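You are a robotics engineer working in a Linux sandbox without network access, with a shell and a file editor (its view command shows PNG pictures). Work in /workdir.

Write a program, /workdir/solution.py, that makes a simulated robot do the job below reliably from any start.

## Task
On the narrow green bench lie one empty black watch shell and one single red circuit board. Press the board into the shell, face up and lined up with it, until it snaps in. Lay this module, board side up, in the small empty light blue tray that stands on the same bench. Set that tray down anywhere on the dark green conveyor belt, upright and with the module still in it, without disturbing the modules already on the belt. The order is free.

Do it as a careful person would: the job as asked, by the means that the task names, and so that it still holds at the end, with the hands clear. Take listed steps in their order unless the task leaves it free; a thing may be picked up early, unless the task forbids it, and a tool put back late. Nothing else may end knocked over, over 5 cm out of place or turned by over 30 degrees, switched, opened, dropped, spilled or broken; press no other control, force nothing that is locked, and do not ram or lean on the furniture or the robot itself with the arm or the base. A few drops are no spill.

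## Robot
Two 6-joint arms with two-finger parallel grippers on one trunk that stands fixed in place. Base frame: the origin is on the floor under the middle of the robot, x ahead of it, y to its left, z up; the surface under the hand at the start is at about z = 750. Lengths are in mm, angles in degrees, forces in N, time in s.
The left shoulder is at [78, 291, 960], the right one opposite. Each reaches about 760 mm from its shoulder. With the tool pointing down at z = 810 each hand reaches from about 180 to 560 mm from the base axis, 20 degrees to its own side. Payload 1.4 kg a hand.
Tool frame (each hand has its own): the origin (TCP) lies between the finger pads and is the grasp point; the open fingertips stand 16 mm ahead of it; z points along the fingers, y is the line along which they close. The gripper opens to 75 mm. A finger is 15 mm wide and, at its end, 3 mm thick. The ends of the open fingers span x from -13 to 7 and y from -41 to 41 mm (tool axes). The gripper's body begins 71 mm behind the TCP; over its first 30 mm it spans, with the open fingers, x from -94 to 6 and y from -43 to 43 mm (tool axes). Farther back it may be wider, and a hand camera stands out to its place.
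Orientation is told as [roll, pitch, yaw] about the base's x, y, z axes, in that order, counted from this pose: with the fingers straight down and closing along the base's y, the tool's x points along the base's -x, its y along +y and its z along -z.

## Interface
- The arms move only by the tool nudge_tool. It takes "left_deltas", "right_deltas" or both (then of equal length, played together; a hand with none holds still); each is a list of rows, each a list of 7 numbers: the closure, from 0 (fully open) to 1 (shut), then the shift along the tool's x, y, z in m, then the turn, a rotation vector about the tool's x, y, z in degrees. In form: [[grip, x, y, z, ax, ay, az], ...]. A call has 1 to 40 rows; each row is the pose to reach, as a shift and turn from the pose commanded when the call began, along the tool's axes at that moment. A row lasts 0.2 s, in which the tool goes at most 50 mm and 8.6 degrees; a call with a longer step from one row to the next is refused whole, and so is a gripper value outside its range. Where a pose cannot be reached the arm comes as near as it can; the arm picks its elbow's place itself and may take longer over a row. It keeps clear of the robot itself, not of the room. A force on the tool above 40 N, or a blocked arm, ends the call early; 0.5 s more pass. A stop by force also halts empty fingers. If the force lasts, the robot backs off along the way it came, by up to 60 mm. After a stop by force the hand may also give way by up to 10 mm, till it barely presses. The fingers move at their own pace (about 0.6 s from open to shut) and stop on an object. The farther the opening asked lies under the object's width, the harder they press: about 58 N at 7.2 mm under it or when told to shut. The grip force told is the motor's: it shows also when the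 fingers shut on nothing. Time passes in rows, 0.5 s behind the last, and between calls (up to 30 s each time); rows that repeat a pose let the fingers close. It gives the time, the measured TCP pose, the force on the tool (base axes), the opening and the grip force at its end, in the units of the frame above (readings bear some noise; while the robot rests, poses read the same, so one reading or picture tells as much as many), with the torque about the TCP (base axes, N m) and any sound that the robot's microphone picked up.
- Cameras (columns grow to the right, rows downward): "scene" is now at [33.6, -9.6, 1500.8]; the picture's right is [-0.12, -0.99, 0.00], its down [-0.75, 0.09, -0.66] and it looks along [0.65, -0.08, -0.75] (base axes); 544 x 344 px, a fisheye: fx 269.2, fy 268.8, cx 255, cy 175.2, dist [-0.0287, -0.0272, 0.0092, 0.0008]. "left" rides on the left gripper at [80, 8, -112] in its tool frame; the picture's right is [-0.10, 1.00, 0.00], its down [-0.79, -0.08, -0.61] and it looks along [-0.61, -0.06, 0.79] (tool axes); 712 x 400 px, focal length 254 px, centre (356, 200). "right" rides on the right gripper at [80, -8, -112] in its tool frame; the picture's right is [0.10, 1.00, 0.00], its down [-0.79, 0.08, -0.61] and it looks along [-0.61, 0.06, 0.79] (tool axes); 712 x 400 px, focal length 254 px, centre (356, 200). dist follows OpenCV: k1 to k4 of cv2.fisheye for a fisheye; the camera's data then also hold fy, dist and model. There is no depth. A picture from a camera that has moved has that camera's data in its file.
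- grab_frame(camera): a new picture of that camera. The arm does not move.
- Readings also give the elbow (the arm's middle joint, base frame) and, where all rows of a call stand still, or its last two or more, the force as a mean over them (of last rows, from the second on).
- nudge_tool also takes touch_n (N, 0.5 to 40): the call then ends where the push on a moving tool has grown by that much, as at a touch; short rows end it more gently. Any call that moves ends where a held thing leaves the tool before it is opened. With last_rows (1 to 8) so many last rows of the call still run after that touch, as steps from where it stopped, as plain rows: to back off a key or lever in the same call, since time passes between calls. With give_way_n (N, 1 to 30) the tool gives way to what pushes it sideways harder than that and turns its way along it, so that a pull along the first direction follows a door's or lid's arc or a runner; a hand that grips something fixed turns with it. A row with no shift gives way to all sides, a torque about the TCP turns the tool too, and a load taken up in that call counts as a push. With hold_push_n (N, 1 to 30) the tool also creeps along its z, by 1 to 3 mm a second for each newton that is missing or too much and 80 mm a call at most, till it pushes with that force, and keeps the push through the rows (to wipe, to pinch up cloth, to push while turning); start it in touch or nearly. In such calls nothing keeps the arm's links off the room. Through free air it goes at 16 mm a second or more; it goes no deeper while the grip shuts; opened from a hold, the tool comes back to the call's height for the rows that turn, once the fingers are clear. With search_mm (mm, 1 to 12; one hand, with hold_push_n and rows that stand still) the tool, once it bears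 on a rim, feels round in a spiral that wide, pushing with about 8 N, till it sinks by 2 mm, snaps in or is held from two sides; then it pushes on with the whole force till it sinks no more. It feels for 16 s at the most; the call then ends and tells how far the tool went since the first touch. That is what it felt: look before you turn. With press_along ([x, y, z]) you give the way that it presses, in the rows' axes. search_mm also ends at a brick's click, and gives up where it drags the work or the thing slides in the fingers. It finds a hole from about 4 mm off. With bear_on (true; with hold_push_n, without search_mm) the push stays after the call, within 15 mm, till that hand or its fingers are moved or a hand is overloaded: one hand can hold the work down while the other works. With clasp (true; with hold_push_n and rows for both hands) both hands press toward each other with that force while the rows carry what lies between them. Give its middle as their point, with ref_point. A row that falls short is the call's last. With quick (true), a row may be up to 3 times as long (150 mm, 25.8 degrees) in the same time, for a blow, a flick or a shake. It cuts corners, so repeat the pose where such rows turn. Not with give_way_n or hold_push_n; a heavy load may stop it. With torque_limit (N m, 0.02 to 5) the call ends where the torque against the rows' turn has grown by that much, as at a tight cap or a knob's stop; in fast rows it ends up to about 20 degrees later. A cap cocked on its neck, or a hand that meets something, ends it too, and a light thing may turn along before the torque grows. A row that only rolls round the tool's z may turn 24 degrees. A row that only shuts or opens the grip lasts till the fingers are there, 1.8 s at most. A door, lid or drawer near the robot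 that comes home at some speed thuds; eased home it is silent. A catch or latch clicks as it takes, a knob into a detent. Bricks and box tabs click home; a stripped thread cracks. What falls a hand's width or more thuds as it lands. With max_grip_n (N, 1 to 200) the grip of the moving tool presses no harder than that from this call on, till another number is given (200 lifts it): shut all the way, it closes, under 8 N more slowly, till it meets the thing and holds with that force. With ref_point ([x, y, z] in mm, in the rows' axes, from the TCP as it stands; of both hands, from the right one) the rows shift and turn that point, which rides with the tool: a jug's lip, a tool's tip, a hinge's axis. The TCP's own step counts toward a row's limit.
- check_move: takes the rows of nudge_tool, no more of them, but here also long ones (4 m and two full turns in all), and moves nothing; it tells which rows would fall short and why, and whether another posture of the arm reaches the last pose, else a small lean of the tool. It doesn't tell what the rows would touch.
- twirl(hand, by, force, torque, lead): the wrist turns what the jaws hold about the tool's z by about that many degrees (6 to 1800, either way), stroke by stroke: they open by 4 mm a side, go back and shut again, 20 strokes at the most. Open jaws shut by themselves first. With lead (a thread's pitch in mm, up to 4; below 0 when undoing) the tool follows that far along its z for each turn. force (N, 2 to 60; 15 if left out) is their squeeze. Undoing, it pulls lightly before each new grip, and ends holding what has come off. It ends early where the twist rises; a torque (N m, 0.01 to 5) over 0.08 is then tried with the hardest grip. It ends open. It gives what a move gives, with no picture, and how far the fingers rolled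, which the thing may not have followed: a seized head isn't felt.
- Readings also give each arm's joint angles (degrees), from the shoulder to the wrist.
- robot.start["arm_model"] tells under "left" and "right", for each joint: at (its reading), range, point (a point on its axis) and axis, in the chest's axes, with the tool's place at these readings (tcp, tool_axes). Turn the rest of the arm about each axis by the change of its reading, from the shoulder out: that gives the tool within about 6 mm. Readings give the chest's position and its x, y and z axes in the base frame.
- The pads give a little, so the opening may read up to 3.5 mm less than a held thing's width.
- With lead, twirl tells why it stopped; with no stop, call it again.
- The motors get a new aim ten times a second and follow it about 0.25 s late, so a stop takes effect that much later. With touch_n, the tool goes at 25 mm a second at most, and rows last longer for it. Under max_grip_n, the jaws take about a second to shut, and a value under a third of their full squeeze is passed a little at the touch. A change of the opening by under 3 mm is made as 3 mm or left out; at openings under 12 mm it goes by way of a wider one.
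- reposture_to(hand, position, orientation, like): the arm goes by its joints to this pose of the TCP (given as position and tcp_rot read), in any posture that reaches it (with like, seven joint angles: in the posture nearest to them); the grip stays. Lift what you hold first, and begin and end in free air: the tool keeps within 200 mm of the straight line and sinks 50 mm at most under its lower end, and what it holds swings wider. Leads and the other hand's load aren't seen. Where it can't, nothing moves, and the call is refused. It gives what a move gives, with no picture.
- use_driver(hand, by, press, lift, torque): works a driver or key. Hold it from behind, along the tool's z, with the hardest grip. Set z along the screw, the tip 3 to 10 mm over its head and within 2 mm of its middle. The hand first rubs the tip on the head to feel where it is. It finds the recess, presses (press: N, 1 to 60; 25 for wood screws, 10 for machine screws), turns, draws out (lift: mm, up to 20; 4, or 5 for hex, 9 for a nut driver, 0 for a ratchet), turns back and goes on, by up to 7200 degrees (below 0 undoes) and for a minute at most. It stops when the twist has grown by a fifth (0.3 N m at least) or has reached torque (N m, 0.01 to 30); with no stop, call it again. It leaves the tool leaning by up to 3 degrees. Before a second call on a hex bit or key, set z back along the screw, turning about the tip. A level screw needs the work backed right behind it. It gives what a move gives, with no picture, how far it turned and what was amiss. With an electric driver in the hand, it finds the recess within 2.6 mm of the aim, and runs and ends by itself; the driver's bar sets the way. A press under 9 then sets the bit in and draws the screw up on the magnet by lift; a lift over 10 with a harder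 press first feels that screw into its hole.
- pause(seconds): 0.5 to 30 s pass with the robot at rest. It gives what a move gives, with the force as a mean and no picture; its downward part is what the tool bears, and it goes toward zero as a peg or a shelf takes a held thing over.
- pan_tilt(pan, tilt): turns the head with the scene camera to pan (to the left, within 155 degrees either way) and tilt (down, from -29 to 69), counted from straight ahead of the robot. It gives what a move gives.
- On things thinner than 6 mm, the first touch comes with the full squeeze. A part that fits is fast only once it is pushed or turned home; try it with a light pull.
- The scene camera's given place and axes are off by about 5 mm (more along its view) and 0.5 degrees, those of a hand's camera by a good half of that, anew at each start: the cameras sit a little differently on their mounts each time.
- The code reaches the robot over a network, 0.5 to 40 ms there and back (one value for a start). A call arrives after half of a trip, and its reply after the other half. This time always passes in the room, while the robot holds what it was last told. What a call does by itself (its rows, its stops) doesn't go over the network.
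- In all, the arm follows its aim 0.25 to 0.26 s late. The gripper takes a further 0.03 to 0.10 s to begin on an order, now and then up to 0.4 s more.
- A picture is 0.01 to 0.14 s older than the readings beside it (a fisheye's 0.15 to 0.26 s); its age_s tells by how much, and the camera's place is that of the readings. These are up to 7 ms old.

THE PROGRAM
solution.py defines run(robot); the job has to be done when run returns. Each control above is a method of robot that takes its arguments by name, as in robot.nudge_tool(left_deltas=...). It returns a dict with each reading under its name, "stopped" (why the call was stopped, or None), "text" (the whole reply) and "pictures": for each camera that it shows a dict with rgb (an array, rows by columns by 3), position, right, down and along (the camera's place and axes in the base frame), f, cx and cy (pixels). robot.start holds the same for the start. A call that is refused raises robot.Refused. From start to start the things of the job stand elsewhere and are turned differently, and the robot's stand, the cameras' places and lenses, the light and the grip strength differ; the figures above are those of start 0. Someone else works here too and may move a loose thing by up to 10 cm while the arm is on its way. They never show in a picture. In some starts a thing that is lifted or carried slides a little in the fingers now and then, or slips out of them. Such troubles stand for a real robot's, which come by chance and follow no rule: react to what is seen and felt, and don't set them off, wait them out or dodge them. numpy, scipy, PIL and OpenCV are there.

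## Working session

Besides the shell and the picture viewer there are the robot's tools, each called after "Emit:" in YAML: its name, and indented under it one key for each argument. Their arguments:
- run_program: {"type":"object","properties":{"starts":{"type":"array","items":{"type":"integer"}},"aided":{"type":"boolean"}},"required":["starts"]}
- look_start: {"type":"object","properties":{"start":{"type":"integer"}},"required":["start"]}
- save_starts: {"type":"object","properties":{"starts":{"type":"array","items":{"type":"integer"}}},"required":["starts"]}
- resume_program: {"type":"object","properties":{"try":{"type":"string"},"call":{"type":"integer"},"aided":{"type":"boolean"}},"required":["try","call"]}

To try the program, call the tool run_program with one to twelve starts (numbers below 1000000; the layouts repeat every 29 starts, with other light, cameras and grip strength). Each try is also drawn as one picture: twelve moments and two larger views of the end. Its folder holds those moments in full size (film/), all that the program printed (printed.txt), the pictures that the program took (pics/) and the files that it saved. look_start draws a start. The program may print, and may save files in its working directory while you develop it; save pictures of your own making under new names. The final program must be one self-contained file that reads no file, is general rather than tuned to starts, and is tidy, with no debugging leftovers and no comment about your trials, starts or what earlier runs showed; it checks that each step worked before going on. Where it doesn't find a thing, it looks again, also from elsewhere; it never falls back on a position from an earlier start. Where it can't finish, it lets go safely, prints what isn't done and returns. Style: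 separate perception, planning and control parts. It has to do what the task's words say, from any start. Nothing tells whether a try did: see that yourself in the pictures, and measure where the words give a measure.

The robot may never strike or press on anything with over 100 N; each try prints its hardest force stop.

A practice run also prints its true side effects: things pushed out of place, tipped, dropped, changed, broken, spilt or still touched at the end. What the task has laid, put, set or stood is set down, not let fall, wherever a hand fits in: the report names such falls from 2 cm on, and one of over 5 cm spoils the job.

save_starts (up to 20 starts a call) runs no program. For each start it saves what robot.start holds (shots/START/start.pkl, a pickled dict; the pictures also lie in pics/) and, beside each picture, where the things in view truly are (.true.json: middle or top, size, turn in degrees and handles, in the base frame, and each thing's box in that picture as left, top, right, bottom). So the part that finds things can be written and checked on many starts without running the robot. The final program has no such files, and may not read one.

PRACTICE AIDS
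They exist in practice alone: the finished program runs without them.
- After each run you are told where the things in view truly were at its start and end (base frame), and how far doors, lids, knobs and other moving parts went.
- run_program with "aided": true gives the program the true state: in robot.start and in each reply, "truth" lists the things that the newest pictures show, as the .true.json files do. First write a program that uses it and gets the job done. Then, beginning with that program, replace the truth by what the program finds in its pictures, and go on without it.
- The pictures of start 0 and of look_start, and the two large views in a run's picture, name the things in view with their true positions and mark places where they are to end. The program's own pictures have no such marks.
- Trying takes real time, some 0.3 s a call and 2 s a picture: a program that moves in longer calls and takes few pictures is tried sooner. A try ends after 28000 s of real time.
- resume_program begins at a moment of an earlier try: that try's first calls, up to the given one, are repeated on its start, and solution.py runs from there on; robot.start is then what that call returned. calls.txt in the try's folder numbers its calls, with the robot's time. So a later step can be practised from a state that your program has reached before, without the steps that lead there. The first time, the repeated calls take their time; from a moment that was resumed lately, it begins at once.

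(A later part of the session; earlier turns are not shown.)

```bash
cd /workdir; cat src/a_common.py src/b_shapes.py src/c_fit.py
```

```text
"""Press a circuit board into a watch shell, lay the module in the tray, set the tray on the belt.

Lengths are in mm, angles in degrees and poses are 4 x 4 matrices.
"""
from dataclasses import dataclass, replace
from itertools import combinations, product

import cv2
import numpy as np
from scipy.optimize import least_squares
from scipy.spatial import KDTree
from scipy.spatial.transform import Rotation
from scipy.special import ndtr

BENCH_Z = 750.0
BELT_Z = 746.0
TIP_Z = 16.0
FULL_GAP = 75.0
HANDS = ("right", "left")


class Trouble(Exception):
    """A step did not work out."""


# --------------------------------------------------------------------------------------
# Geometry
# --------------------------------------------------------------------------------------

def shift(x=0.0, y=0.0, z=0.0):
    pose = np.eye(4)
    pose[:3, 3] = x, y, z
    return pose


def turn(x=0.0, y=0.0, z=0.0):
    """A turn about the fixed x, y and z axes, in that order."""
    pose = np.eye(4)
    pose[:3, :3] = Rotation.from_euler("xyz", [x, y, z], degrees=True).as_matrix()
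    return pose


def from_twist(twist):
    """The pose for a shift and a rotation vector."""
    pose = shift(*twist[:3])
    pose[:3, :3] = Rotation.from_rotvec(twist[3:], degrees=True).as_matrix()
    return pose


def to_twist(pose):
    return np.r_[pose[:3, 3], Rotation.from_matrix(pose[:3, :3]).as_rotvec(degrees=True)]


def inv(pose):
    return np.linalg.inv(pose)


def apply(pose, points):
    return np.asarray(points, float) @ pose[:3, :3].T + pose[:3, 3]


def yaw_of(pose):
    return float(np.degrees(np.arctan2(pose[1, 0], pose[0, 0])))


def tilt_of(pose):
    return float(np.degrees(np.arccos(np.clip(pose[2, 2], -1, 1))))


def levelled(pose, height):
    return shift(pose[0, 3], pose[1, 3], height) @ turn(z=yaw_of(pose))


def apart(first, second):
    """The level distance between two poses."""
    return norm(first[:2, 3] - second[:2, 3])


def wrap(angle, period=360.0):
    return (angle + period / 2) % period - period / 2


def norm(vector):
    return float(np.linalg.norm(vector))


def rectangle(x, y, length, width):
    return np.array([[-1, -1], [1, -1], [1, 1], [-1, 1]]) * [length / 2, width / 2] + [x, y]


def disc(x, y, radius, corners=10):
    angle = np.arange(corners) * 2 * np.pi / corners
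    return np.c_[np.cos(angle), np.sin(angle)] * radius + [x, y]


def rounded(length, width, radius):
    arcs = []
    for quarter, side in enumerate([(1, 1), (-1, 1), (-1, -1), (1, -1)]):
        angle = (np.linspace(0, 1, 4) + quarter) * np.pi / 2
        middle = np.array(side) * [length / 2 - radius, width / 2 - radius]
        arcs.append(np.c_[np.cos(angle), np.sin(angle)] * radius + middle)
    return np.vstack(arcs)


def at(outline, *heights):
    """The points of a flat outline at one or more heights."""
    return np.vstack([np.c_[outline, np.full(len(outline), z)] for z in heights])


DOWN = turn(y=180)


# --------------------------------------------------------------------------------------
# Perception: the shapes of the things
# --------------------------------------------------------------------------------------
# A shape is a list of convex layers (material, points, role), painted first to last.
# Layers with the role "inside" show only through the layer with the role "window".

STUDS = at(rectangle(0, 0, 33.0, 26.9), 8.83)
PCB_SEAT_Z = 4.5
CELL = shift(32.0, 1.55, 1.07) @ turn(-1.8, 7.0, 8.25)
CELL_SIZE = np.array([19.2, 16.7, 3.75])
MOTOR = shift(-6.3, 22.7, 4.85) @ turn(x=23.5)
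BOARD_AT_REST = shift(z=3.3) @ turn(0.5, -2.2)
TRAY_SIZE = np.array([176.0, 112.0, 48.0])
TRAY_FLOOR = np.array([140.0, 76.0, 4.0])
TRAY_SLOPE = 15.0


def shell_shape():
    """Origin under the middle; x points away from the orange patch."""
    top, opening = rounded(37.3, 31.3, 6.3), rounded(34.7, 28.8, 4.5)
    body = np.vstack([at(rounded(38.1, 31.6, 6.3), 0), at(rounded(38.9, 33.0, 6.3), 6.2), at(top, 8.5)])
    layers = [("wall", body, ""), ("rim", at(top, 8.5), ""), ("inner", at(opening, 8.5), "window"),
              ("floor", at(opening, 1.5), "inside"),
              ("display", at(rectangle(0, 0, 27.6, 21.55), 2.7), "inside"),
              ("patch", at(rectangle(-8.77, 0, 7.8, 12.15), 2.8), "inside")]
    layers += [(f"glue{j}", at(rectangle(0, 13.05 * j, 24.4, 1.8), 4.0), "inside") for j in (-1, 1)]
    layers += [(f"stud{index}", at(disc(x, y, 0.9), z), "") for index, (x, y, z) in enumerate(STUDS)]
    return layers


def board_shape(role=""):
    """Origin on the middle of the red face; x points to the battery cell."""
    outline = np.array([[-16, -13.05], [16, -13.05], [16, 13.05], [-10.95, 13.05], [-16, 8.0]])
    pads = rectangle(-2.04, -4.06, 15.5, 3.76)
    parts = [("pcb", at(outline, -0.8, 0)), ("pink", at(rectangle(10.9, 6.8, 8.5, 3.85), 0)),
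             ("print", at(rectangle(5.54, -1.68, 6.6, 2.2), 0))]
    for x, y in ((-13.24, -10.24), (12.26, 10.38), (-13.17, 10.12)):
        parts += [("ring", at(disc(x, y, 1.46), 0)), ("hole", at(disc(x, y, 0.6, 6), 0))]
    parts += [("chip", at(rectangle(-1.8, 1.58, 5.0, 5.0), 0, 0.5)),
              ("chip", at(rectangle(7.73, -6.73, 2.55, 2.55), 0, 0.6)),
              ("plug", at(rectangle(-12.64, -0.97, 2.74, 11.35), 0, 1.67)),
              ("plug", at(rectangle(-1.64, -9.89, 7.3, 2.6), 0, 1.53)),
              ("chip", at(pads, 0, 1.45)), ("pads", at(pads, 1.45)),
              ("can", at(rectangle(4.18, 7.23, 3.07, 3.07), 0, 1.0)),
              ("can", at(rectangle(11.18, 5.17, 3.6, 4.36), 0, 2.2)),
              ("blob", at(disc(12.83, -0.22, 2.67), 1.07))]
    cell = rectangle(0, 0, *CELL_SIZE[:2])
    return [(material, points, role) for material, points in parts] + [
        ("cell side", apply(CELL, at(cell, -CELL_SIZE[2], 0)), ""),
        ("cell", apply(CELL, at(cell, 0)), ""),
        ("tape", apply(CELL, at(rectangle(-6.98, 0, 5.24, CELL_SIZE[1]), 0)), ""),
        ("motor side", apply(MOTOR, at(disc(0, 0, 4.34, 12), -2.7, 0)), ""),
        ("motor", apply(MOTOR, at(disc(0, 0, 3.94, 12), 0)), "")]


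def tray_shape():
    """Origin under the middle; x runs along the long side."""
    body = np.vstack([at(rounded(148, 84, 3), 0), at(rounded(168, 104, 3), 43)])
    return [("tray side", body, ""), ("lip", at(rounded(*TRAY_SIZE[:2], 8), 43, 47.5), ""),
            ("tray wall", at(rounded(164, 100, 2), TRAY_SIZE[2]), "window"),
            ("tray floor", at(rectangle(0, 0, *TRAY_FLOOR[:2]), TRAY_FLOOR[2]), "inside")]


def placed(shape, pose):
    return [(material, apply(pose, points), role) for material, points, role in shape]


def finger_section(gap, side, levels):
    """Corners of a piece of finger; a level is (tool z, far x, thickness)."""
    return np.array([[x, side * (gap / 2 + y), z]
                     for z, far, thick in levels for x in (7.0, far) for y in (0.5, 0.5 + thick)])


FINGER_LEVELS = [(TIP_Z, -4.5, 2.15), (-10.0, -28.0, 6.75), (-60.0, -94.0, 24.0)]


def fingertip_shape(gap):
    return [(f"finger{side}", finger_section(gap, side, FINGER_LEVELS[:2]), "") for side in (-1, 1)]


def corners_of(shape):
    return np.vstack([points for _, points, _ in shape])


SHELL, TRAY, SEATED_BOARD = shell_shape(), tray_shape(), board_shape("inside")
BOARD = placed(board_shape(), BOARD_AT_REST)
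MODULE = SHELL + placed(SEATED_BOARD, shift(z=PCB_SEAT_Z))

COLOURS = {material: np.array(colour, float) for colour, materials in [
    ((15, 20, 18), "wall, inner, floor"), ((45, 48, 48), "rim, motor, cell side"),
    ((125, 122, 135), "display, glue-1, glue1, motor side"), ((183, 131, 71), "patch, ring"),
    ((235, 220, 170), "stud0, stud1, stud2, stud3"), ((180, 80, 88), "pcb"),
    ((215, 160, 160), "pink, hole"), ((80, 36, 38), "chip"), ((223, 171, 123), "pads"),
    ((240, 238, 238), "plug, print, can, cell"), ((116, 146, 194), "blob"), ((230, 206, 77), "tape"),
    ((5, 100, 170), "tray side"), ((15, 135, 235), "lip, tray wall"), ((45, 140, 240), "tray floor"),
] for material in materials.split(", ")}


# --------------------------------------------------------------------------------------
# Perception: pictures, and fitting shapes to them
# --------------------------------------------------------------------------------------

@dataclass
class Photo:
    """A picture, the pose of its camera and the mask of the pixels that count."""
    rgb: np.ndarray
    pose: np.ndarray
    focal: np.ndarray
    centre: np.ndarray
    dist: np.ndarray = None
    free: np.ndarray = None

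    def project(self, points):
        local = apply(inv(self.pose), points)
        radius = np.hypot(local[..., 0], local[..., 1])[..., None] + 1e-9
        if self.dist is None:
            return local[..., :2] / np.maximum(local[..., 2:], 1.0) * self.focal + self.centre
        angle = np.arctan2(radius, local[..., 2:])
        angle = angle * (1 + sum(k * angle ** (2 * i + 2) for i, k in enumerate(self.dist)))
        return local[..., :2] / radius * angle * self.focal + self.centre

    def hull(self, points, margin=0):
        """The mask of the pixels that show the convex hull of the points."""
        mask = np.zeros(self.free.shape, np.uint8)
        pixels = np.clip(self.project(points), -3000, 3000)
        cv2.fillConvexPoly(mask, cv2.convexHull(np.round(pixels * 8).astype(np.int32)), 1, shift=3)
        return cv2.dilate(mask, np.ones((2 * margin + 1,) * 2)) > 0

    def within(self, points):
        """The same photo with all but the hull of some points masked out."""
        return replace(self, free=self.free & self.hull(points))

    def without(self, clouds, margin=1):
        """The same photo with the hulls of some clouds of points masked out."""
        return replace(self, free=np.all([self.free] + [~self.hull(points, margin) for points in clouds], axis=0))


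@dataclass
class Body:
    """A shape, its supposed pose and how far that may be off along and about its own axes."""
    shape: list
    pose: np.ndarray
    doubt: tuple = (20, 20, 20, 4, 4, 20)


@dataclass
class Match:
    """Fitted poses, and the mean misfit of the pixels."""
    poses: list
    misfit: float

    @property
    def pose(self):
        return self.poses[0]


def coverage(corners, size, blur):
    """How much of each pixel the blurred convex hull of the corners covers: (slices, shares)."""
    hull = corners[cv2.convexHull(corners.astype(np.float32), returnPoints=False)[:, 0]]
    low = np.maximum(np.floor(hull.min(0) - 3 * blur).astype(int), 0)
    high = np.minimum(np.ceil(hull.max(0) + 3 * blur).astype(int) + 1, size[::-1])
    if (high <= low).any() or len(hull) < 3:
        return (slice(0, 0), slice(0, 0)), np.zeros((0, 0))
    edges = np.roll(hull, -1, 0) - hull
    inward = np.c_[-edges[:, 1], edges[:, 0]] / (np.linalg.norm(edges, axis=1)[:, None] + 1e-9)
    across = inward[:, :1] * (np.arange(low[0], high[0]) - hull[:, :1])
    along = inward[:, 1:] * (np.arange(low[1], high[1]) - hull[:, 1:])
    depth = (across[:, None, :] + along[:, :, None]).min(0)
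    return (slice(low[1], high[1]), slice(low[0], high[0])), ndtr(depth / blur)


def paint(layers, materials, size):
    """Each material's share of each pixel and what is left; a layer is (material, role, slices, shares)."""
    shares, rest, window = np.zeros((len(materials),) + size), np.ones(size), np.zeros(size)
    for _, role, box, share in layers:
        if role == "window":
            window[box] = share
    for material, role, box, share in reversed(layers):
        share = (np.minimum(share, window[box]) if role == "inside" else share) * rest[box]
        shares[materials.index(material)][box] += share
        rest[box] -= share
    return shares, rest


class ShapeFit:
    """Moves bodies until their painted image matches a photo.

    Each material takes the even colour that fits best, so the light does not matter.
    """
    LENS_BLUR = 0.73
    OUTLIER = 40.0
    PIXEL_NOISE = 40.0
    PROBES = np.array([0.03, 0.03, 0.03, 0.1, 0.1, 0.1])
    WIDE, NARROW = (4, 4, 3, 2, 2, 1, 1, 0, 0, 0), (2, 1, 1, 0, 0, 0)

    def __init__(self, photo, bodies):
        self.photo, self.bodies = photo, bodies
        self.materials = sorted({layer[0] for body in bodies for layer in body.shape})

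    def run(self, softening=WIDE):
        """One Gauss-Newton step for each softening, the blur in pixels that widens its reach."""
        poses = [body.pose for body in self.bodies]
        stiffness = 1 / np.concatenate([body.doubt for body in self.bodies]).astype(float) ** 2
        for soft in softening:
            if not self._compare(poses, soft):
                return Match(poses, np.inf)
            slopes = self._slopes(poses) / (self.PIXEL_NOISE * (1 + soft))
            errors = self.errors / (self.PIXEL_NOISE * (1 + soft))
            strayed = np.concatenate([to_twist(inv(b.pose) @ p) for b, p in zip(self.bodies, poses)])
            step = np.linalg.solve(slopes.T @ slopes + np.diag(stiffness),
                                   slopes.T @ errors - stiffness * strayed)
            poses = [pose @ from_twist(part) for pose, part in zip(poses, step.reshape(-1, 6))]
        return Match(poses, self.misfit if self._compare(poses, 0) else np.inf)

    def _layers(self, body, pose):
        counts = np.cumsum([len(points) for _, points, _ in body.shape])[:-1]
        pixels = self.photo.project(apply(pose, corners_of(body.shape)))
        return [(material, role) + coverage(corners - self.corner, self.size, self.LENS_BLUR)
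                for (material, _, role), corners in zip(body.shape, np.split(pixels, counts))]

    def _paint(self, layers_of_bodies):
        """One image of shares for each material, then some for a smooth background."""
        shares, rest = paint(sum(layers_of_bodies, []), self.materials, self.size)
        return np.moveaxis(np.concatenate([shares, rest * self.ramps]), 0, -1)

    def _sample(self, image):
        """The pixels in use, softened among themselves."""
        if not self.soft:
            return image[self.used]
        masked = np.dstack([image * self.used[..., None], self.used]).astype(np.float32)
        masked = cv2.GaussianBlur(masked, (0, 0), self.soft)[self.used].astype(float)
        return masked[:, :-1] / masked[:, -1:]

    def _compare(self, poses, soft):
        """Paint the bodies, choose the colours and weigh the pixels. False if too little is seen."""
        points = np.vstack([apply(pose, corners_of(body.shape)) for body, pose in zip(self.bodies, poses)])
        pixels, margin = self.photo.project(points), 4 + 2 * soft
        low = np.maximum(np.floor(pixels.min(0) - margin), 0).astype(int)
        high = np.minimum(np.ceil(pixels.max(0) + margin), self.photo.rgb.shape[1::-1]).astype(int)
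        if (high - low < 8).any():
            return False
        box = slice(low[1], high[1]), slice(low[0], high[0])
        self.corner, self.size, self.soft = low, (high[1] - low[1], high[0] - low[0]), soft
        y, x = np.mgrid[-1:1:self.size[0] * 1j, -1:1:self.size[1] * 1j]
        self.ramps = np.array([np.ones(self.size), x, y, x * y, x * x, y * y])
        self.layers = [self._layers(body, pose) for body, pose in zip(self.bodies, poses)]
        self.painted = self._paint(self.layers)
        covered = (self.painted[..., len(self.materials)] < 0.7).astype(np.uint8)
        self.used = (cv2.dilate(covered, np.ones((2 * margin - 1,) * 2)) > 0) & self.photo.free[box]
        if self.used.sum() < 60:
            return False
        self.basis, image = self._sample(self.painted), self._sample(self.photo.rgb[box].astype(float))
        weights = np.ones(len(image))
        for _ in range(3):
            weighted = self.basis.T * weights
            self.solver = np.linalg.solve(weighted @ self.basis + 1e-2 * np.eye(len(weighted)), weighted)
            self.colours = self.solver @ image
            errors = image - self.basis @ self.colours
            excess = (errors ** 2).sum(1) / self.OUTLIER ** 2
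            weights = 1 / (1 + excess)
        self.roots = np.sqrt(weights)[:, None]
        self.errors, self.misfit = (errors * self.roots).ravel(), float(np.log1p(excess).mean())
        return True

    def _slopes(self, poses):
        columns, colours = [], np.clip(self.colours, -60, 300)
        for index, (body, pose) in enumerate(zip(self.bodies, poses)):
            for probe in np.diag(self.PROBES):
                layers = list(self.layers)
                layers[index] = self._layers(body, pose @ from_twist(probe))
                change = self._sample((self._paint(layers) - self.painted) @ colours / probe.sum())
                columns.append(((change - self.basis @ (self.solver @ change)) * self.roots).ravel())
        return np.array(columns).T


def nominal_mount(hand):
    """The pose of a hand's camera in its tool frame, as designed."""
    side = 1 if hand == "right" else -1
    axes = [[0.0975 * side, 0.9952, 0], [-0.7869, 0.0771 * side, -0.6122], [-0.6093, 0.0597 * side, 0.7907]]
    mount = shift(80, -7.85 * side, -112)
    mount[:3, :3] = Rotation.from_matrix(np.array(axes).T).as_matrix()
    return mount


def photo_from(picture, pose=None):
    if pose is None:
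        pose = shift(*picture["position"])
        pose[:3, :3] = np.array([picture["right"], picture["down"], picture["along"]]).T
    focal = np.array([picture["f"], picture.get("fy", picture["f"])])
    centre = np.array([picture["cx"], picture["cy"]]) - 0.5
    rgb = np.asarray(picture["rgb"])
    return Photo(rgb, pose, focal, centre, picture.get("dist"), np.ones(rgb.shape[:2], bool))


def hand_photo(picture, tool, mount, gap):
    """A hand camera's picture, with the gripper masked out."""
    parts = [finger_section(gap, side, levels)
             for side in (-1, 1) for levels in (FINGER_LEVELS[:2], FINGER_LEVELS[1:])]
    parts.append(at(rectangle(-43, 0, 104, 126), -51, -100))
    return photo_from(picture, tool @ mount).without([apply(tool, part) for part in parts])


def seen_fingertip(picture, mount, finger):
    """How far from its place a finger appears, over the green bench. None if it does not stand out."""
    photo = photo_from(picture, mount)
    photo.rgb = 3 * (photo.rgb[..., 1:2].astype(float) - photo.rgb[..., :1])
    column, row = np.round(photo.project(finger[1][0])).astype(int)
    photo.free[:] = False
    photo.free[row - 18:row + 26, column - 28:column + 28] = True

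    def fit_of(pose):
        return -np.corrcoef(photo.hull(apply(pose, finger[1]))[photo.free], photo.rgb[photo.free, 0])[0, 1]

    start = max((shift(x, y) for x in range(-10, 11, 2) for y in range(-8, 9, 2)), key=fit_of)
    match = ShapeFit(photo, [Body([finger], start, (4, 4, 0.01, 0.01, 0.01, 0.01))]).run(ShapeFit.NARROW)
    return match.pose if match.misfit < 0.25 and fit_of(match.pose) > 0.7 else None


def fit_mount(shots, mount):
    """Correct a camera's place by where it sees its own fingertips; shots are (picture, gap)."""
    rays = []
    for picture, gap in shots:
        for finger in fingertip_shape(gap):
            tip, pose = finger[1][0], seen_fingertip(picture, mount, finger)
            if pose is not None:
                ray = apply(pose, tip) - mount[:3, 3]
                rays.append((tip, np.eye(3) - np.outer(ray, ray) / (ray @ ray)))
    leash = np.eye(3) * (0.1 / 2.5) ** 2
    while len(rays) >= 4:
        place = np.linalg.solve(sum(across for _, across in rays) + leash,
                                sum(across @ tip for tip, across in rays) + leash @ mount[:3, 3])
        misses = [norm(across @ (tip - place)) for tip, across in rays]
        if max(misses) < 0.7:
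            return shift(*(place - mount[:3, 3])) @ mount
        del rays[np.argmax(misses)]
    return None
```

```bash
cd /workdir; cat src/d_search.py src/e_layout.py src/g_things.py src/i_scene.py
```

```text
# --------------------------------------------------------------------------------------
# Perception: searching a picture for a shape
# --------------------------------------------------------------------------------------

def is_green(rgb):
    red, green, blue = np.moveaxis(rgb.astype(float), -1, 0)
    return (green > 1.15 * red + 4) & (green > 0.88 * blue)


def is_blue(rgb):
    red, green, blue = np.moveaxis(rgb.astype(float), -1, 0)
    return (blue > 1.15 * green + 10) & (blue > 1.7 * red + 10)


def is_red(rgb):
    red, green, blue = np.moveaxis(rgb.astype(float), -1, 0)
    return (red > 1.15 * green + 6) & (red > blue)


def solid(mask, size=3):
    """A mask without what is thinner than so many pixels."""
    return cv2.morphologyEx(mask.astype(np.uint8), cv2.MORPH_OPEN, np.ones((size, size))) > 0


class TopView:
    """A photo redrawn as a level plane would look from above. Columns run along x, rows along y."""

    def __init__(self, photo, low, high, height, scale):
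        self.eye, self.height, self.scale = photo.pose[:3, 3], height, scale
        self.x, self.y = np.meshgrid(np.arange(low[0], high[0], scale), np.arange(low[1], high[1], scale))
        pixels = photo.project(np.dstack([self.x, self.y, np.full_like(self.x, height)])).astype(np.float32)
        self.rgb = cv2.remap(photo.rgb, pixels, None, cv2.INTER_LINEAR).astype(np.float32)
        self.seen = cv2.remap(photo.free.astype(np.uint8), pixels, None, cv2.INTER_NEAREST) > 0

    def shadow(self, points):
        """Where points come to lie in the plane, seen from the camera."""
        return (self.eye + (points - self.eye) * (self.height - self.eye[2]) / (points[:, 2:] - self.eye[2]))[:, :2]

    def gap_to(self, points):
        """How far each pixel lies from the shadow of the hull of some points."""
        corners = np.round((self.shadow(points) - (self.x[0, 0], self.y[0, 0])) / self.scale).astype(np.int32)
        outside = cv2.fillConvexPoly(np.ones(self.x.shape, np.uint8), cv2.convexHull(corners), 0)
        return cv2.distanceTransform(outside, cv2.DIST_L2, 3) * self.scale

    def blobs(self, mask, bridge, least_area):
        """The places of the pixels of each patch of a mask, with small gaps in it bridged."""
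        joined = cv2.dilate(mask.astype(np.uint8), np.ones((int(bridge / self.scale) | 1,) * 2))
        count, labels = cv2.connectedComponents(joined)
        patches = [mask & (labels == label) for label in range(1, count)]
        return [np.c_[self.x[patch], self.y[patch]] for patch in patches
                if patch.sum() * self.scale ** 2 >= least_area]


def sketch(view, shape, pose, radius, blur):
    """The shape in its usual colours, round its origin in a top view: (colours, coverage)."""
    size = (2 * radius + 1,) * 2
    layers = [(material, role) + coverage((view.shadow(points) - pose[:2, 3]) / view.scale + radius, size, blur)
              for material, points, role in placed(shape, pose)]
    materials = sorted({layer[0] for layer in shape})
    shares, rest = paint(layers, materials, size)
    return np.tensordot(shares, [COLOURS[material] for material in materials], (0, 0)), 1 - rest


def contrast(rgb, ground):
    """How colours differ from the ground's, by ratios, and more in hue than in brightness."""
    ratios = np.log((rgb + 30) / (ground + 30))
    return (ratios - 0.72 * ratios.mean(-1, keepdims=True)).astype(np.float32)


def search(photo, shape, near, reach, is_ground=is_green, allowed=None):
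    """The place and yaw at which a shape that lies flat looks most like the photo: (pose, likeness).

    It looks within reach of the point near, whose height is that of the ground.
    """
    points = corners_of(shape)
    extent = np.linalg.norm(points[:, :2], axis=1).max() + 1.5 * points[:, 2].max()
    footprint = norm(near - photo.pose[:3, 3]) / photo.focal[0]
    scale = max(extent / 45, 0.7 * footprint)
    radius, blur = int(extent / scale) + 4, max(0.9 * footprint / scale, 0.8)
    half = np.asarray(reach) + radius * scale
    view = TopView(photo, near[:2] - half, near[:2] + half + scale, near[2], scale)
    bare, best = is_ground(view.rgb) & view.seen, (shift(*near), 0.0)
    if bare.sum() < 50:
        return best
    ground = np.median(view.rgb[bare], axis=0)
    long_bar = np.ones((int(2.4 * extent / scale) | 1, 1), np.uint8)
    rails = cv2.morphologyEx((view.seen & ~bare).astype(np.uint8), cv2.MORPH_OPEN, long_bar, borderValue=0)
    seen = (view.seen & (cv2.dilate(rails, np.ones((3, 3))) == 0)).astype(np.float32)
    image = contrast(cv2.GaussianBlur(view.rgb, (0, 0), 0.6), ground) * seen[..., None]
    energy, trust = (image ** 2).sum(-1), 0.25 + 0.75 * seen
    x, y = view.x[radius:-radius, radius:-radius], view.y[radius:-radius, radius:-radius]
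    open_to = 1.0 if allowed is None else allowed(x, y)
    for yaw in range(-180, 180, 10):
        colours, cover = sketch(view, shape, shift(*near) @ turn(z=yaw), radius, blur)
        template = contrast(colours + (1 - cover[..., None]) * ground, ground)
        area = cv2.dilate((cover > 0.3).astype(np.float32), np.ones((5, 5)))
        likeness = open_to * 2 * cv2.matchTemplate(image, template, cv2.TM_CCORR) / (
            cv2.matchTemplate(energy, area, cv2.TM_CCORR)
            + cv2.matchTemplate(trust, (template ** 2).sum(-1), cv2.TM_CCORR))
        spot = np.unravel_index(likeness.argmax(), likeness.shape)
        if likeness[spot] > best[1]:
            best = shift(x[spot], y[spot], near[2]) @ turn(z=yaw), float(likeness[spot])
    return best


def without_blue(photo):
    """The same photo with the tray and the bins masked out."""
    blue = solid(is_blue(photo.rgb), 19).astype(np.uint8)
    return replace(photo, free=photo.free & (cv2.dilate(blue, np.ones((9, 9))) == 0))


def blue_outline(photo, shrink=3):
    """A smaller photo that shows only what is blue, for fitting the tray by its outline."""
    size = np.array(photo.rgb.shape[1::-1]) // shrink

    def small(mask):
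        return cv2.resize(mask[:size[1] * shrink, :size[0] * shrink].astype(np.float32), tuple(size),
                          interpolation=cv2.INTER_AREA)

    return Photo(100 * small(is_blue(photo.rgb))[..., None], photo.pose, photo.focal / shrink,
                 (photo.centre + 0.5) / shrink - 0.5, photo.dist, small(photo.free) > 0.99)


def slide_tray(photo, guess):
    """The pose near a guess at which the tray's outline holds most blue and least else: (pose, share of blue)."""
    photo, corners = blue_outline(photo, 6), corners_of(TRAY[:2])
    votes = np.where(photo.free, photo.rgb[..., 0] / 50 - 1, 0)

    def score(step):
        return votes[photo.hull(apply(guess @ shift(*step[:2]) @ turn(z=step[2]), corners))].sum() - norm(step)

    x, y, yaw = max(product(range(-42, 43, 7), range(-42, 43, 7), (-7, 0, 7)), key=score)
    pose = guess @ shift(x, y) @ turn(z=yaw)
    inside = photo.hull(apply(pose, corners)) & photo.free
    return pose, (votes[inside] > 0).sum() / max(inside.sum(), 200)


def refine(photo, shape, pose, doubt, softenings=(ShapeFit.WIDE, ShapeFit.NARROW)):
    """The best pose of a shape near a guess."""
    if shape is TRAY:
        photo, shape = blue_outline(photo), [("tray", points, "") for _, points, _ in TRAY[:2]]
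    fit = ShapeFit(photo, [Body(shape, pose, doubt)])
    return min(map(fit.run, softenings), key=lambda match: match.misfit).pose


def stud_pixels(photo, shell, reach=18):
    """The brass studs on the corners of the shell's rim that show near where they should: {index: pixel}."""
    brass = cv2.GaussianBlur(photo.rgb.astype(np.float32) @ np.float32([0, 1, -0.3]), (0, 0), 0.7)
    spots = cv2.morphologyEx(brass, cv2.MORPH_TOPHAT, cv2.getStructuringElement(cv2.MORPH_ELLIPSE, (7, 7)))
    rows, columns = np.indices(spots.shape)
    free, found = photo.free & np.pad(np.ones(np.array(spots.shape) - 6, bool), 3), {}
    expected, slips = photo.project(apply(shell, STUDS)), np.array(list(product(range(-reach, reach + 1), repeat=2)))
    nearby = cv2.remap(cv2.dilate(spots * free, np.ones((3, 3))), np.float32(expected + slips[:, None]), None,
                       cv2.INTER_NEAREST)
    slip = slips[(np.sqrt(nearby).sum(1) - 0.25 * np.linalg.norm(slips, axis=1)).argmax()]
    for index, (column, row) in enumerate(expected + slip):
        near = spots * (free & (np.hypot(columns - column, rows - row) <= 4.5))
        row, column = np.unravel_index(near.argmax(), near.shape)
        peak = np.hypot(columns - column, rows - row) <= 3
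        weights = np.maximum(spots[peak] - 0.45 * near.max(), 0)
        if near.max() > 16 and free[peak][weights > 0].mean() > 0.85:
            found[index] = weights @ np.c_[columns[peak], rows[peak]] / weights.sum()
    return found


def fit_studs(photo, shell, doubt):
    """The pose of the shell near a guess, by its studs: (pose, number of studs that agree on it)."""
    found = stud_pixels(photo, shell)

    def fit(indices):
        pixels = np.array([found[index] for index in indices])
        return least_squares(lambda twist: np.r_[
            (photo.project(apply(shell @ from_twist(twist), STUDS[list(indices)])) - pixels).ravel() / 0.25,
            twist / doubt], np.zeros(6))

    for count in range(len(found), 0, -1):
        best = min(map(fit, combinations(found, count)), key=lambda result: result.cost)
        if best.cost < 3 * count:
            return shell @ from_twist(best.x), count
    return shell, 0


# --------------------------------------------------------------------------------------
# Perception: the furniture
# --------------------------------------------------------------------------------------

@dataclass
class Box:
    pose: np.ndarray
    half: np.ndarray

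    @staticmethod
    def between(low, high):
        low, high = np.array(low, float), np.array(high, float)
        return Box(shift(*(low + high) / 2), (high - low) / 2)

    @staticmethod
    def over(places, height, margin):
        """A box that stands on the bench and covers some places."""
        return Box.between(np.r_[places.min(0) - margin, BENCH_Z - 20],
                           np.r_[places.max(0) + margin, BENCH_Z + height])


class Layout:
    """The bench, the belt and what stands in the way, from a picture of the head camera.

    Going forward: the bench begins at edge, the rail at rail and the belt at belt.
    """
    BEAM_Z = (1074.0, 1200.0)
    BIN_HEIGHT = 70.0
    POST_WIDTH = 44.0
    WIDTH = 520.0

    def __init__(self, photo):
        view = self._view_of(photo)
        green = np.r_[False, is_green(view.rgb)[np.abs(view.y[:, 0]) < 400].mean(0) > 0.3, False]
        strips = view.x[0, 0] + view.scale * (np.flatnonzero(np.diff(green)).reshape(-1, 2) - 0.5)
        strips = strips[strips[:, 1] - strips[:, 0] > 40]
        if len(strips) < 2:
            raise Trouble("the bench and the belt are not in view")
        (self.edge, self.rail), self.belt = strips[0], strips[1, 0]
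        self.boxes = [Box.between((self.belt - 4, -2000, self.BEAM_Z[0]), (1200, 2000, self.BEAM_Z[1]))]
        self.bins = []

    def on_bench(self, x, y, margin=0.0):
        inside = (x > self.edge + margin) & (x < self.rail - margin) & (np.abs(y) < self.WIDTH)
        return inside & self.outside_bins(x, y)

    def outside_bins(self, x, y):
        outside = True
        for box in self.bins:
            outside = outside & ((np.abs(x - box.pose[0, 3]) > box.half[0]) | (np.abs(y - box.pose[1, 3]) > box.half[1]))
        return outside

    def add_tall_things(self, photo):
        """The bins and the post, from a photo with the tray masked out."""
        view = self._view_of(photo)
        rim_scale = 1 - self.BIN_HEIGHT / (view.eye[2] - BENCH_Z)
        for places in view.blobs(is_blue(view.rgb) & view.seen & (view.x < self.belt + 60), 20, 1500):
            rim = view.eye[:2] + (places - view.eye[:2]) * rim_scale
            self.bins.append(Box.over(np.vstack([places, rim]), self.BIN_HEIGHT, 0))
        grey = (np.ptp(view.rgb, axis=-1) < 0.35 * view.rgb.max(-1)) & (view.rgb.min(-1) > 60)
        behind = (view.x > self.belt + 8) & (view.x < self.belt + 30) & self.outside_bins(view.x, view.y)
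        middle = (self.rail + self.belt) / 2
        for places in view.blobs(grey & behind & view.seen, 0, 300):
            rays = places - view.eye[:2]
            y = view.eye[1] + np.median(rays[:, 1] / rays[:, 0]) * (middle - view.eye[0])
            self.boxes.append(Box.over(np.array([[middle, y]]), 800, self.POST_WIDTH / 2))
        self.boxes += self.bins

    def add_low_things(self, photo):
        """Tools on the bench and modules on the belt, from a photo with the job's things masked out."""
        view = self._view_of(photo)
        tools = view.seen & ~is_green(view.rgb) & self.on_bench(view.x, view.y, 12)
        modules = view.seen & is_red(view.rgb) & (view.x > self.belt + 10) & self.outside_bins(view.x, view.y)
        self.boxes += [Box.over(places, 12, 5) for places in view.blobs(tools, 15, 150)]
        self.boxes += [Box.over(places, 30, 45) for places in view.blobs(modules, 15, 60)]

    def clutter(self, photo):
        """The places on the bench that the photo does not show to be bare."""
        view = self._view_of(photo)
        covered = solid(~is_green(view.rgb)) & self.on_bench(view.x, view.y, 10)
        return np.c_[view.x[covered], view.y[covered]]

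    @staticmethod
    def _view_of(photo):
        return TopView(photo, (120, -640), (800, 640), BENCH_Z, 2.5)


# --------------------------------------------------------------------------------------
# Planning: the things of the job, and where to take hold of them
# --------------------------------------------------------------------------------------

def outline_points(corners, spacing, *heights):
    """Points along the edges of a polygon, at some heights."""
    sides = [np.linspace(first, last, int(np.ceil(norm(last - first) / spacing)), endpoint=False)
             for first, last in zip(corners, np.roll(corners, -1, 0))]
    return at(np.vstack(sides), *heights)


@dataclass(eq=False)
class Thing:
    """A loose thing. Its origin lies on the ground; pose is None while it has not been seen.

    Its core is a part that never looks like the ground. The grasps are poses of the tool in its frame,
    each with a cost. Held, it leaves the fingers open by about width; they come to it opened by play more.
    """
    name: str
    shape: list
    core: np.ndarray
    grasps: list
    width: float
    play: float
    squeeze: float
    walls: list = None
    pose: np.ndarray = None

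    def __post_init__(self):
        corners = corners_of(self.shape)
        bounds = Box.between(corners.min(0), corners.max(0))
        self.walls = self.walls or [bounds]
        self.opening = self.width + self.play
        self.points = outline_points(rectangle(*bounds.pose[:2, 3], *2 * bounds.half[:2]),
                                     max(bounds.half[0] / 3, 16), 0, corners[:, 2].max())

    def boxes(self):
        return [] if self.pose is None else [Box(self.pose @ wall.pose, wall.half) for wall in self.walls]


def pinch(place, yaw, height):
    """Fingers pointing down, their tips over a place. At yaw 0 the camera is on the side of -x."""
    return shift(*place, height) @ turn(z=yaw) @ shift(1.25, 0, TIP_Z) @ DOWN


SEATING = shift(z=PCB_SEAT_Z) @ inv(BOARD_AT_REST)
CELL_YAW = yaw_of(CELL)
CELL_GRASPS = [(pinch(CELL[:2, 3], CELL_YAW, 1.0), 0.0),
               (pinch(apply(CELL, [2.5, 0, 0])[:2], CELL_YAW + 180, 1.0), 0.15)]
PRESSES = [(pinch((0, 0), yaw, PCB_SEAT_Z + 2.5), cost)
           for yaw, cost in ((0, 0.0), (180, 0.05), (90, 0.05), (-90, 0.05))]


def make_things():
    """The shell, the board, the module that they become, and the tray."""
    core = at(rectangle(0, 0, 26, 20), 3.5)
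    shell = Thing("shell", SHELL, core, [(pinch((0, 0), yaw, 3.0), 0.0) for yaw in (0, 90, 180, -90)], 35.5, 19, 12)
    board = Thing("board", BOARD, core, CELL_GRASPS, 16, 13, 20)
    module = Thing("module", MODULE, core, [(SEATING @ grasp, cost) for grasp, cost in CELL_GRASPS], 16, 13, 20)
    walls, grasps = [], []
    for yaw in (0, 90, 180, -90):
        out, length = TRAY_SIZE[:2] if yaw % 180 == 0 else TRAY_SIZE[1::-1]
        lip = turn(z=yaw) @ shift(out / 2 - 3.5, 0, TRAY_SIZE[2] - 5) @ turn(y=TRAY_SLOPE)
        walls.append(Box(lip @ shift(z=-19), np.array([3, length / 2, 25])))
        leans = ((0, 0.0), (18, 0.02)) if length > out else ((0, 0.1),)
        grasps += [(lip @ turn(z=side) @ turn(y=lean) @ DOWN, cost) for side in (-90, 90) for lean, cost in leans]
    tray = Thing("tray", TRAY, at(rectangle(0, 0, *TRAY_FLOOR[:2]), 12, 36), grasps, 6.5, 28, 30, walls)
    return shell, board, module, tray


def gripper_points(gap):
    """Points on the outside of the gripper and its camera, in the tool frame."""
    levels, fars, thicks = np.array(FINGER_LEVELS[::-1]).T
    points = []
    for z in (TIP_Z, 5, -10, -26, -43, -60):
        far, y = np.interp(z, levels, fars), gap / 2 + np.interp(z, levels, thicks)
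        points += [(x, side * y, z) for x in np.linspace(7, far, 2 + int(-far / 35)) for side in (-1, 1)]
    body = outline_points(rectangle(-44, 0, 100, 120), 50, -75)
    return np.vstack([points, body, outline_points(rectangle(70, 0, 70, 56), 40, -100)])


# --------------------------------------------------------------------------------------
# Perception: where the things are
# --------------------------------------------------------------------------------------

LIKE_ENOUGH = 0.72

# How far a pose may be off, along and about the thing's axes.
ROUGH = (6, 6, 12, 4, 4, 8)
CLOSE = (4, 4, 4, 2, 2, 4)
TRACKED = (3, 3, 1.2, 0.2, 0.2, 1.2)
FLAT = (3, 3, 0.8, 0.15, 0.15, 3)
IN_HAND = (3, 3, 3, 4, 4, 4)
SNUG = (1, 1, 1, 1, 1, 1)


def clouds_of(shape, pose):
    """The clouds of points whose hulls hide what a board or module hides, with its wires."""
    wires = [at(rectangle(-6, 16, 8, 12), 3, 7), at(rectangle(19, 1, 10, 10), 3, 7)]
    return [apply(pose, points) for points in [layer[1] for layer in shape] + wires]


def is_seated(offset, leeway=0.6):
    """Whether the board lies in the shell's pocket, from its twist away from where it snaps in."""
    in_line = norm(offset[3:5]) < 6.5 and abs(offset[5]) < 4
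    return in_line and norm(offset[:2]) < 1.0 + leeway and offset[2] < 2.9 + leeway


def fit_rim(photo, shell):
    """The exact pose of the shell under the board: by its studs or, if too few of them shine, by its outline."""
    pose, studs = fit_studs(photo, shell, TRACKED)
    return pose if studs >= 2 else refine(photo, SHELL, pose, (2, 2, 0.2, 0.1, 0.1, 1), [ShapeFit.NARROW])


def fit_assembly(photo, shell):
    """The pose of a shell with the board lying loose on it, and the board's twist away from its seat."""
    bodies = [Body(SHELL, shell, CLOSE), Body(SEATED_BOARD, shell @ shift(z=PCB_SEAT_Z + 1), IN_HAND)]
    shell, board = ShapeFit(photo, bodies).run().poses
    shell, _ = fit_studs(photo.without(clouds_of(SEATED_BOARD, board), 0), shell, (2, 2, 3, 1, 1, 2))
    offset = to_twist(inv(shell @ shift(z=PCB_SEAT_Z)) @ board)
    # One picture tells little of the board's distance, so some of its height is taken back along the sight line.
    sight = apply(inv(shell), photo.pose[:3, 3])
    offset[:3] -= sight / sight[2] * np.clip(offset[2] - 2, -2, 2)
    return shell, offset


class Scene:
    """What is known of the things of the job."""

    def __init__(self):
        self.things = self.shell, self.board, self.module, self.tray = make_things()
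        self.layout, self.snapped = None, False

    def in_play(self):
        return [self.tray, self.module] if self.snapped else [self.tray, self.board, self.shell]

    def in_tray(self, thing):
        if thing is self.tray or thing.pose is None or self.tray.pose is None:
            return False
        return (np.abs((inv(self.tray.pose) @ thing.pose)[:2, 3]) < TRAY_FLOOR[:2] / 2 + 5).all()

    def board_on_shell(self):
        if self.board.pose is None or self.shell.pose is None:
            return False
        points = np.vstack([self.board.points, [0, 0, 4]])
        return distance_to(self.shell.boxes(), apply(self.board.pose, points)).min() < 1

    def tray_on_belt(self):
        base = apply(self.tray.pose, at(rectangle(0, 0, *TRAY_FLOOR[:2] + 8), 0))
        return base[:, 0].min() > self.layout.belt + 6

    def ground_under(self, thing):
        return is_blue if self.in_tray(thing) else is_green

    def survey(self, photo):
        """Find everything in a picture of the whole bench. Gives the things that are not in it."""
        first = self.layout is None
        layout = Layout(photo) if first else self.layout
        middle, missing = np.array([(layout.edge + layout.rail) / 2, 0, BENCH_Z]), []
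        for thing in self.in_play():
            pose = self._find(photo, thing, layout, middle)
            if pose is not None:
                unmoved = thing is not self.tray and thing.pose is not None and apart(pose, thing.pose) < 12
                thing.pose = shift(*pose[:3, 3]) @ turn(z=yaw_of(thing.pose if unmoved else pose))
                if thing is self.tray and first:
                    layout.add_tall_things(photo.without([apply(pose, thing.points)], 3))
                if thing is not self.tray:
                    photo = photo.without([apply(pose, corners_of(thing.shape))], 2)
            elif not (thing is self.shell and self.board_on_shell()):
                missing.append(thing)
                if thing is self.tray:
                    return missing
        if first:
            layout.add_low_things(self.without_tray(photo))
            self.layout = layout
        return missing

    def _find(self, photo, thing, layout, middle):
        if thing is self.tray:
            pose, _ = search(photo, TRAY, middle + [100, 0, 0], (230, layout.WIDTH), allowed=layout.outside_bins)
            pose, likeness = search(photo, TRAY, pose[:3, 3], 30)
        else:
            on_bench = search(self.without_tray(photo), thing.shape, middle, (160, layout.WIDTH),
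                              allowed=lambda x, y: layout.on_bench(x, y, -30) & (x > layout.edge))
            pose, likeness = max(on_bench, self._search_tray(photo, thing), key=lambda found: found[1])
        return pose if likeness > LIKE_ENOUGH else None

    def without_tray(self, photo):
        return photo.without([apply(self.tray.pose, corners_of(TRAY))], 2)

    def _search_tray(self, photo, thing):
        opening = apply(self.tray.pose, at(rectangle(0, 0, *TRAY_SIZE[:2] - 12), TRAY_SIZE[2]))
        return search(photo.within(opening), thing.shape, apply(self.tray.pose, [0, 0, TRAY_FLOOR[2]]), 70, is_blue)

    def spot(self, photo, thing, near):
        """Look for a thing on the bench in a hand's picture. True if it is there."""
        others = [apply(other.pose, other.points) for other in self.in_play()
                  if other is not thing and other.pose is not None]
        pose, likeness = search(photo.without(others, 8), thing.shape, near, 130, allowed=self.layout.on_bench)
        if likeness > LIKE_ENOUGH:
            thing.pose = pose
        return likeness > LIKE_ENOUGH

    def spot_in_tray(self, photo):
        """Look for the module in the tray in a hand's picture. True if it is there."""
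        tray = self.locate(photo, self.tray)
        pose, likeness = self._search_tray(replace(photo, pose=self.tray.pose @ inv(tray) @ photo.pose), self.module)
        if likeness > LIKE_ENOUGH:
            self.module.pose = pose
        return likeness > LIKE_ENOUGH

    def expect(self, photo, thing, pose):
        """Make sure that the picture does not show bare ground where a thing should be."""
        core = photo.hull(apply(pose, thing.core))
        is_ground, most = (is_green, 0.08) if thing is self.tray else (self.ground_under(thing), 0.45)
        if is_ground(photo.rgb[core & photo.free]).sum() > most * core.sum():
            raise Trouble(f"the {thing.name} is no longer where it was")

    def check_tray(self, photo):
        """Make sure that the head camera sees no ground where the tray should be, and no tray beside that.

        The arms are neither blue nor green, so all of the picture counts.
        """
        pose = self.tray.pose
        view = TopView(photo, pose[:2, 3] - 220, pose[:2, 3] + 220, pose[2, 3] + TRAY_SIZE[2], 3.0)
        gap = view.gap_to(apply(pose, corners_of(TRAY)))
        beside = (gap > 18) & (gap < 115) & self.layout.outside_bins(view.x, view.y)
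        inside = view.gap_to(apply(pose, at(rectangle(0, 0, *TRAY_SIZE[:2] - 36), TRAY_SIZE[2]))) == 0
        if view.blobs(solid(is_blue(view.rgb) & beside | is_green(view.rgb) & inside), 0, 450):
            raise Trouble("the tray is no longer where it was")

    def check(self, photo, load):
        """Make sure that nothing that the head camera sees has been moved."""
        if load is not self.tray:
            self.check_tray(photo)
            photo = self.without_tray(photo)
        lying = [thing for thing in self.in_play()[1:]
                 if thing is not load and thing.pose is not None and not self.in_tray(thing)]
        if not self.snapped and load is not self.board and self.board_on_shell():
            lying.remove(self.shell)
        for thing in lying:
            if photo.free[photo.hull(apply(thing.pose, corners_of(thing.shape)), 2)].mean() < 0.95:
                continue
            others = [apply(other.pose, corners_of(other.shape)) for other in lying if other is not thing]
            pose, likeness = search(photo.without(others), thing.shape, thing.pose[:3, 3], 60)
            if likeness < 0.6 or apart(pose, thing.pose) > 28:
                raise Trouble(f"the {thing.name} is no longer where it was")

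    def view_of(self, photo, thing):
        """A hand's picture without the tray, which may hide some of a thing that lies beside it."""
        return photo if thing is self.tray or self.in_tray(thing) else without_blue(photo)

    def follow(self, photo, thing, pose, doubt):
        """The pose of a thing that was seen a moment ago. The black shell shows little of its tilt and distance."""
        pose = refine(self.view_of(photo, thing), thing.shape, pose, FLAT if thing is self.shell else doubt)
        self.expect(photo, thing, pose)
        return pose

    def locate(self, photo, thing):
        """The exact pose of a thing in a hand's picture. It has to lie about as it was thought to."""
        photo = self.view_of(photo, thing)
        if thing is self.tray:
            pose, likeness = slide_tray(photo, thing.pose)
        else:
            pose, likeness = search(photo, thing.shape, thing.pose[:3, 3], 45, self.ground_under(thing))
        if likeness < 0.55 or apart(pose, thing.pose) > 38:
            raise Trouble(f"the {thing.name} is not under the hand")
        pose = refine(photo, thing.shape, pose, ROUGH)
        if abs(wrap(yaw_of(pose) - yaw_of(thing.pose))) > 20:
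            thing.pose = thing.pose @ turn(z=yaw_of(pose) - yaw_of(thing.pose))
            raise Trouble(f"the {thing.name} is turned another way")
        return pose
```

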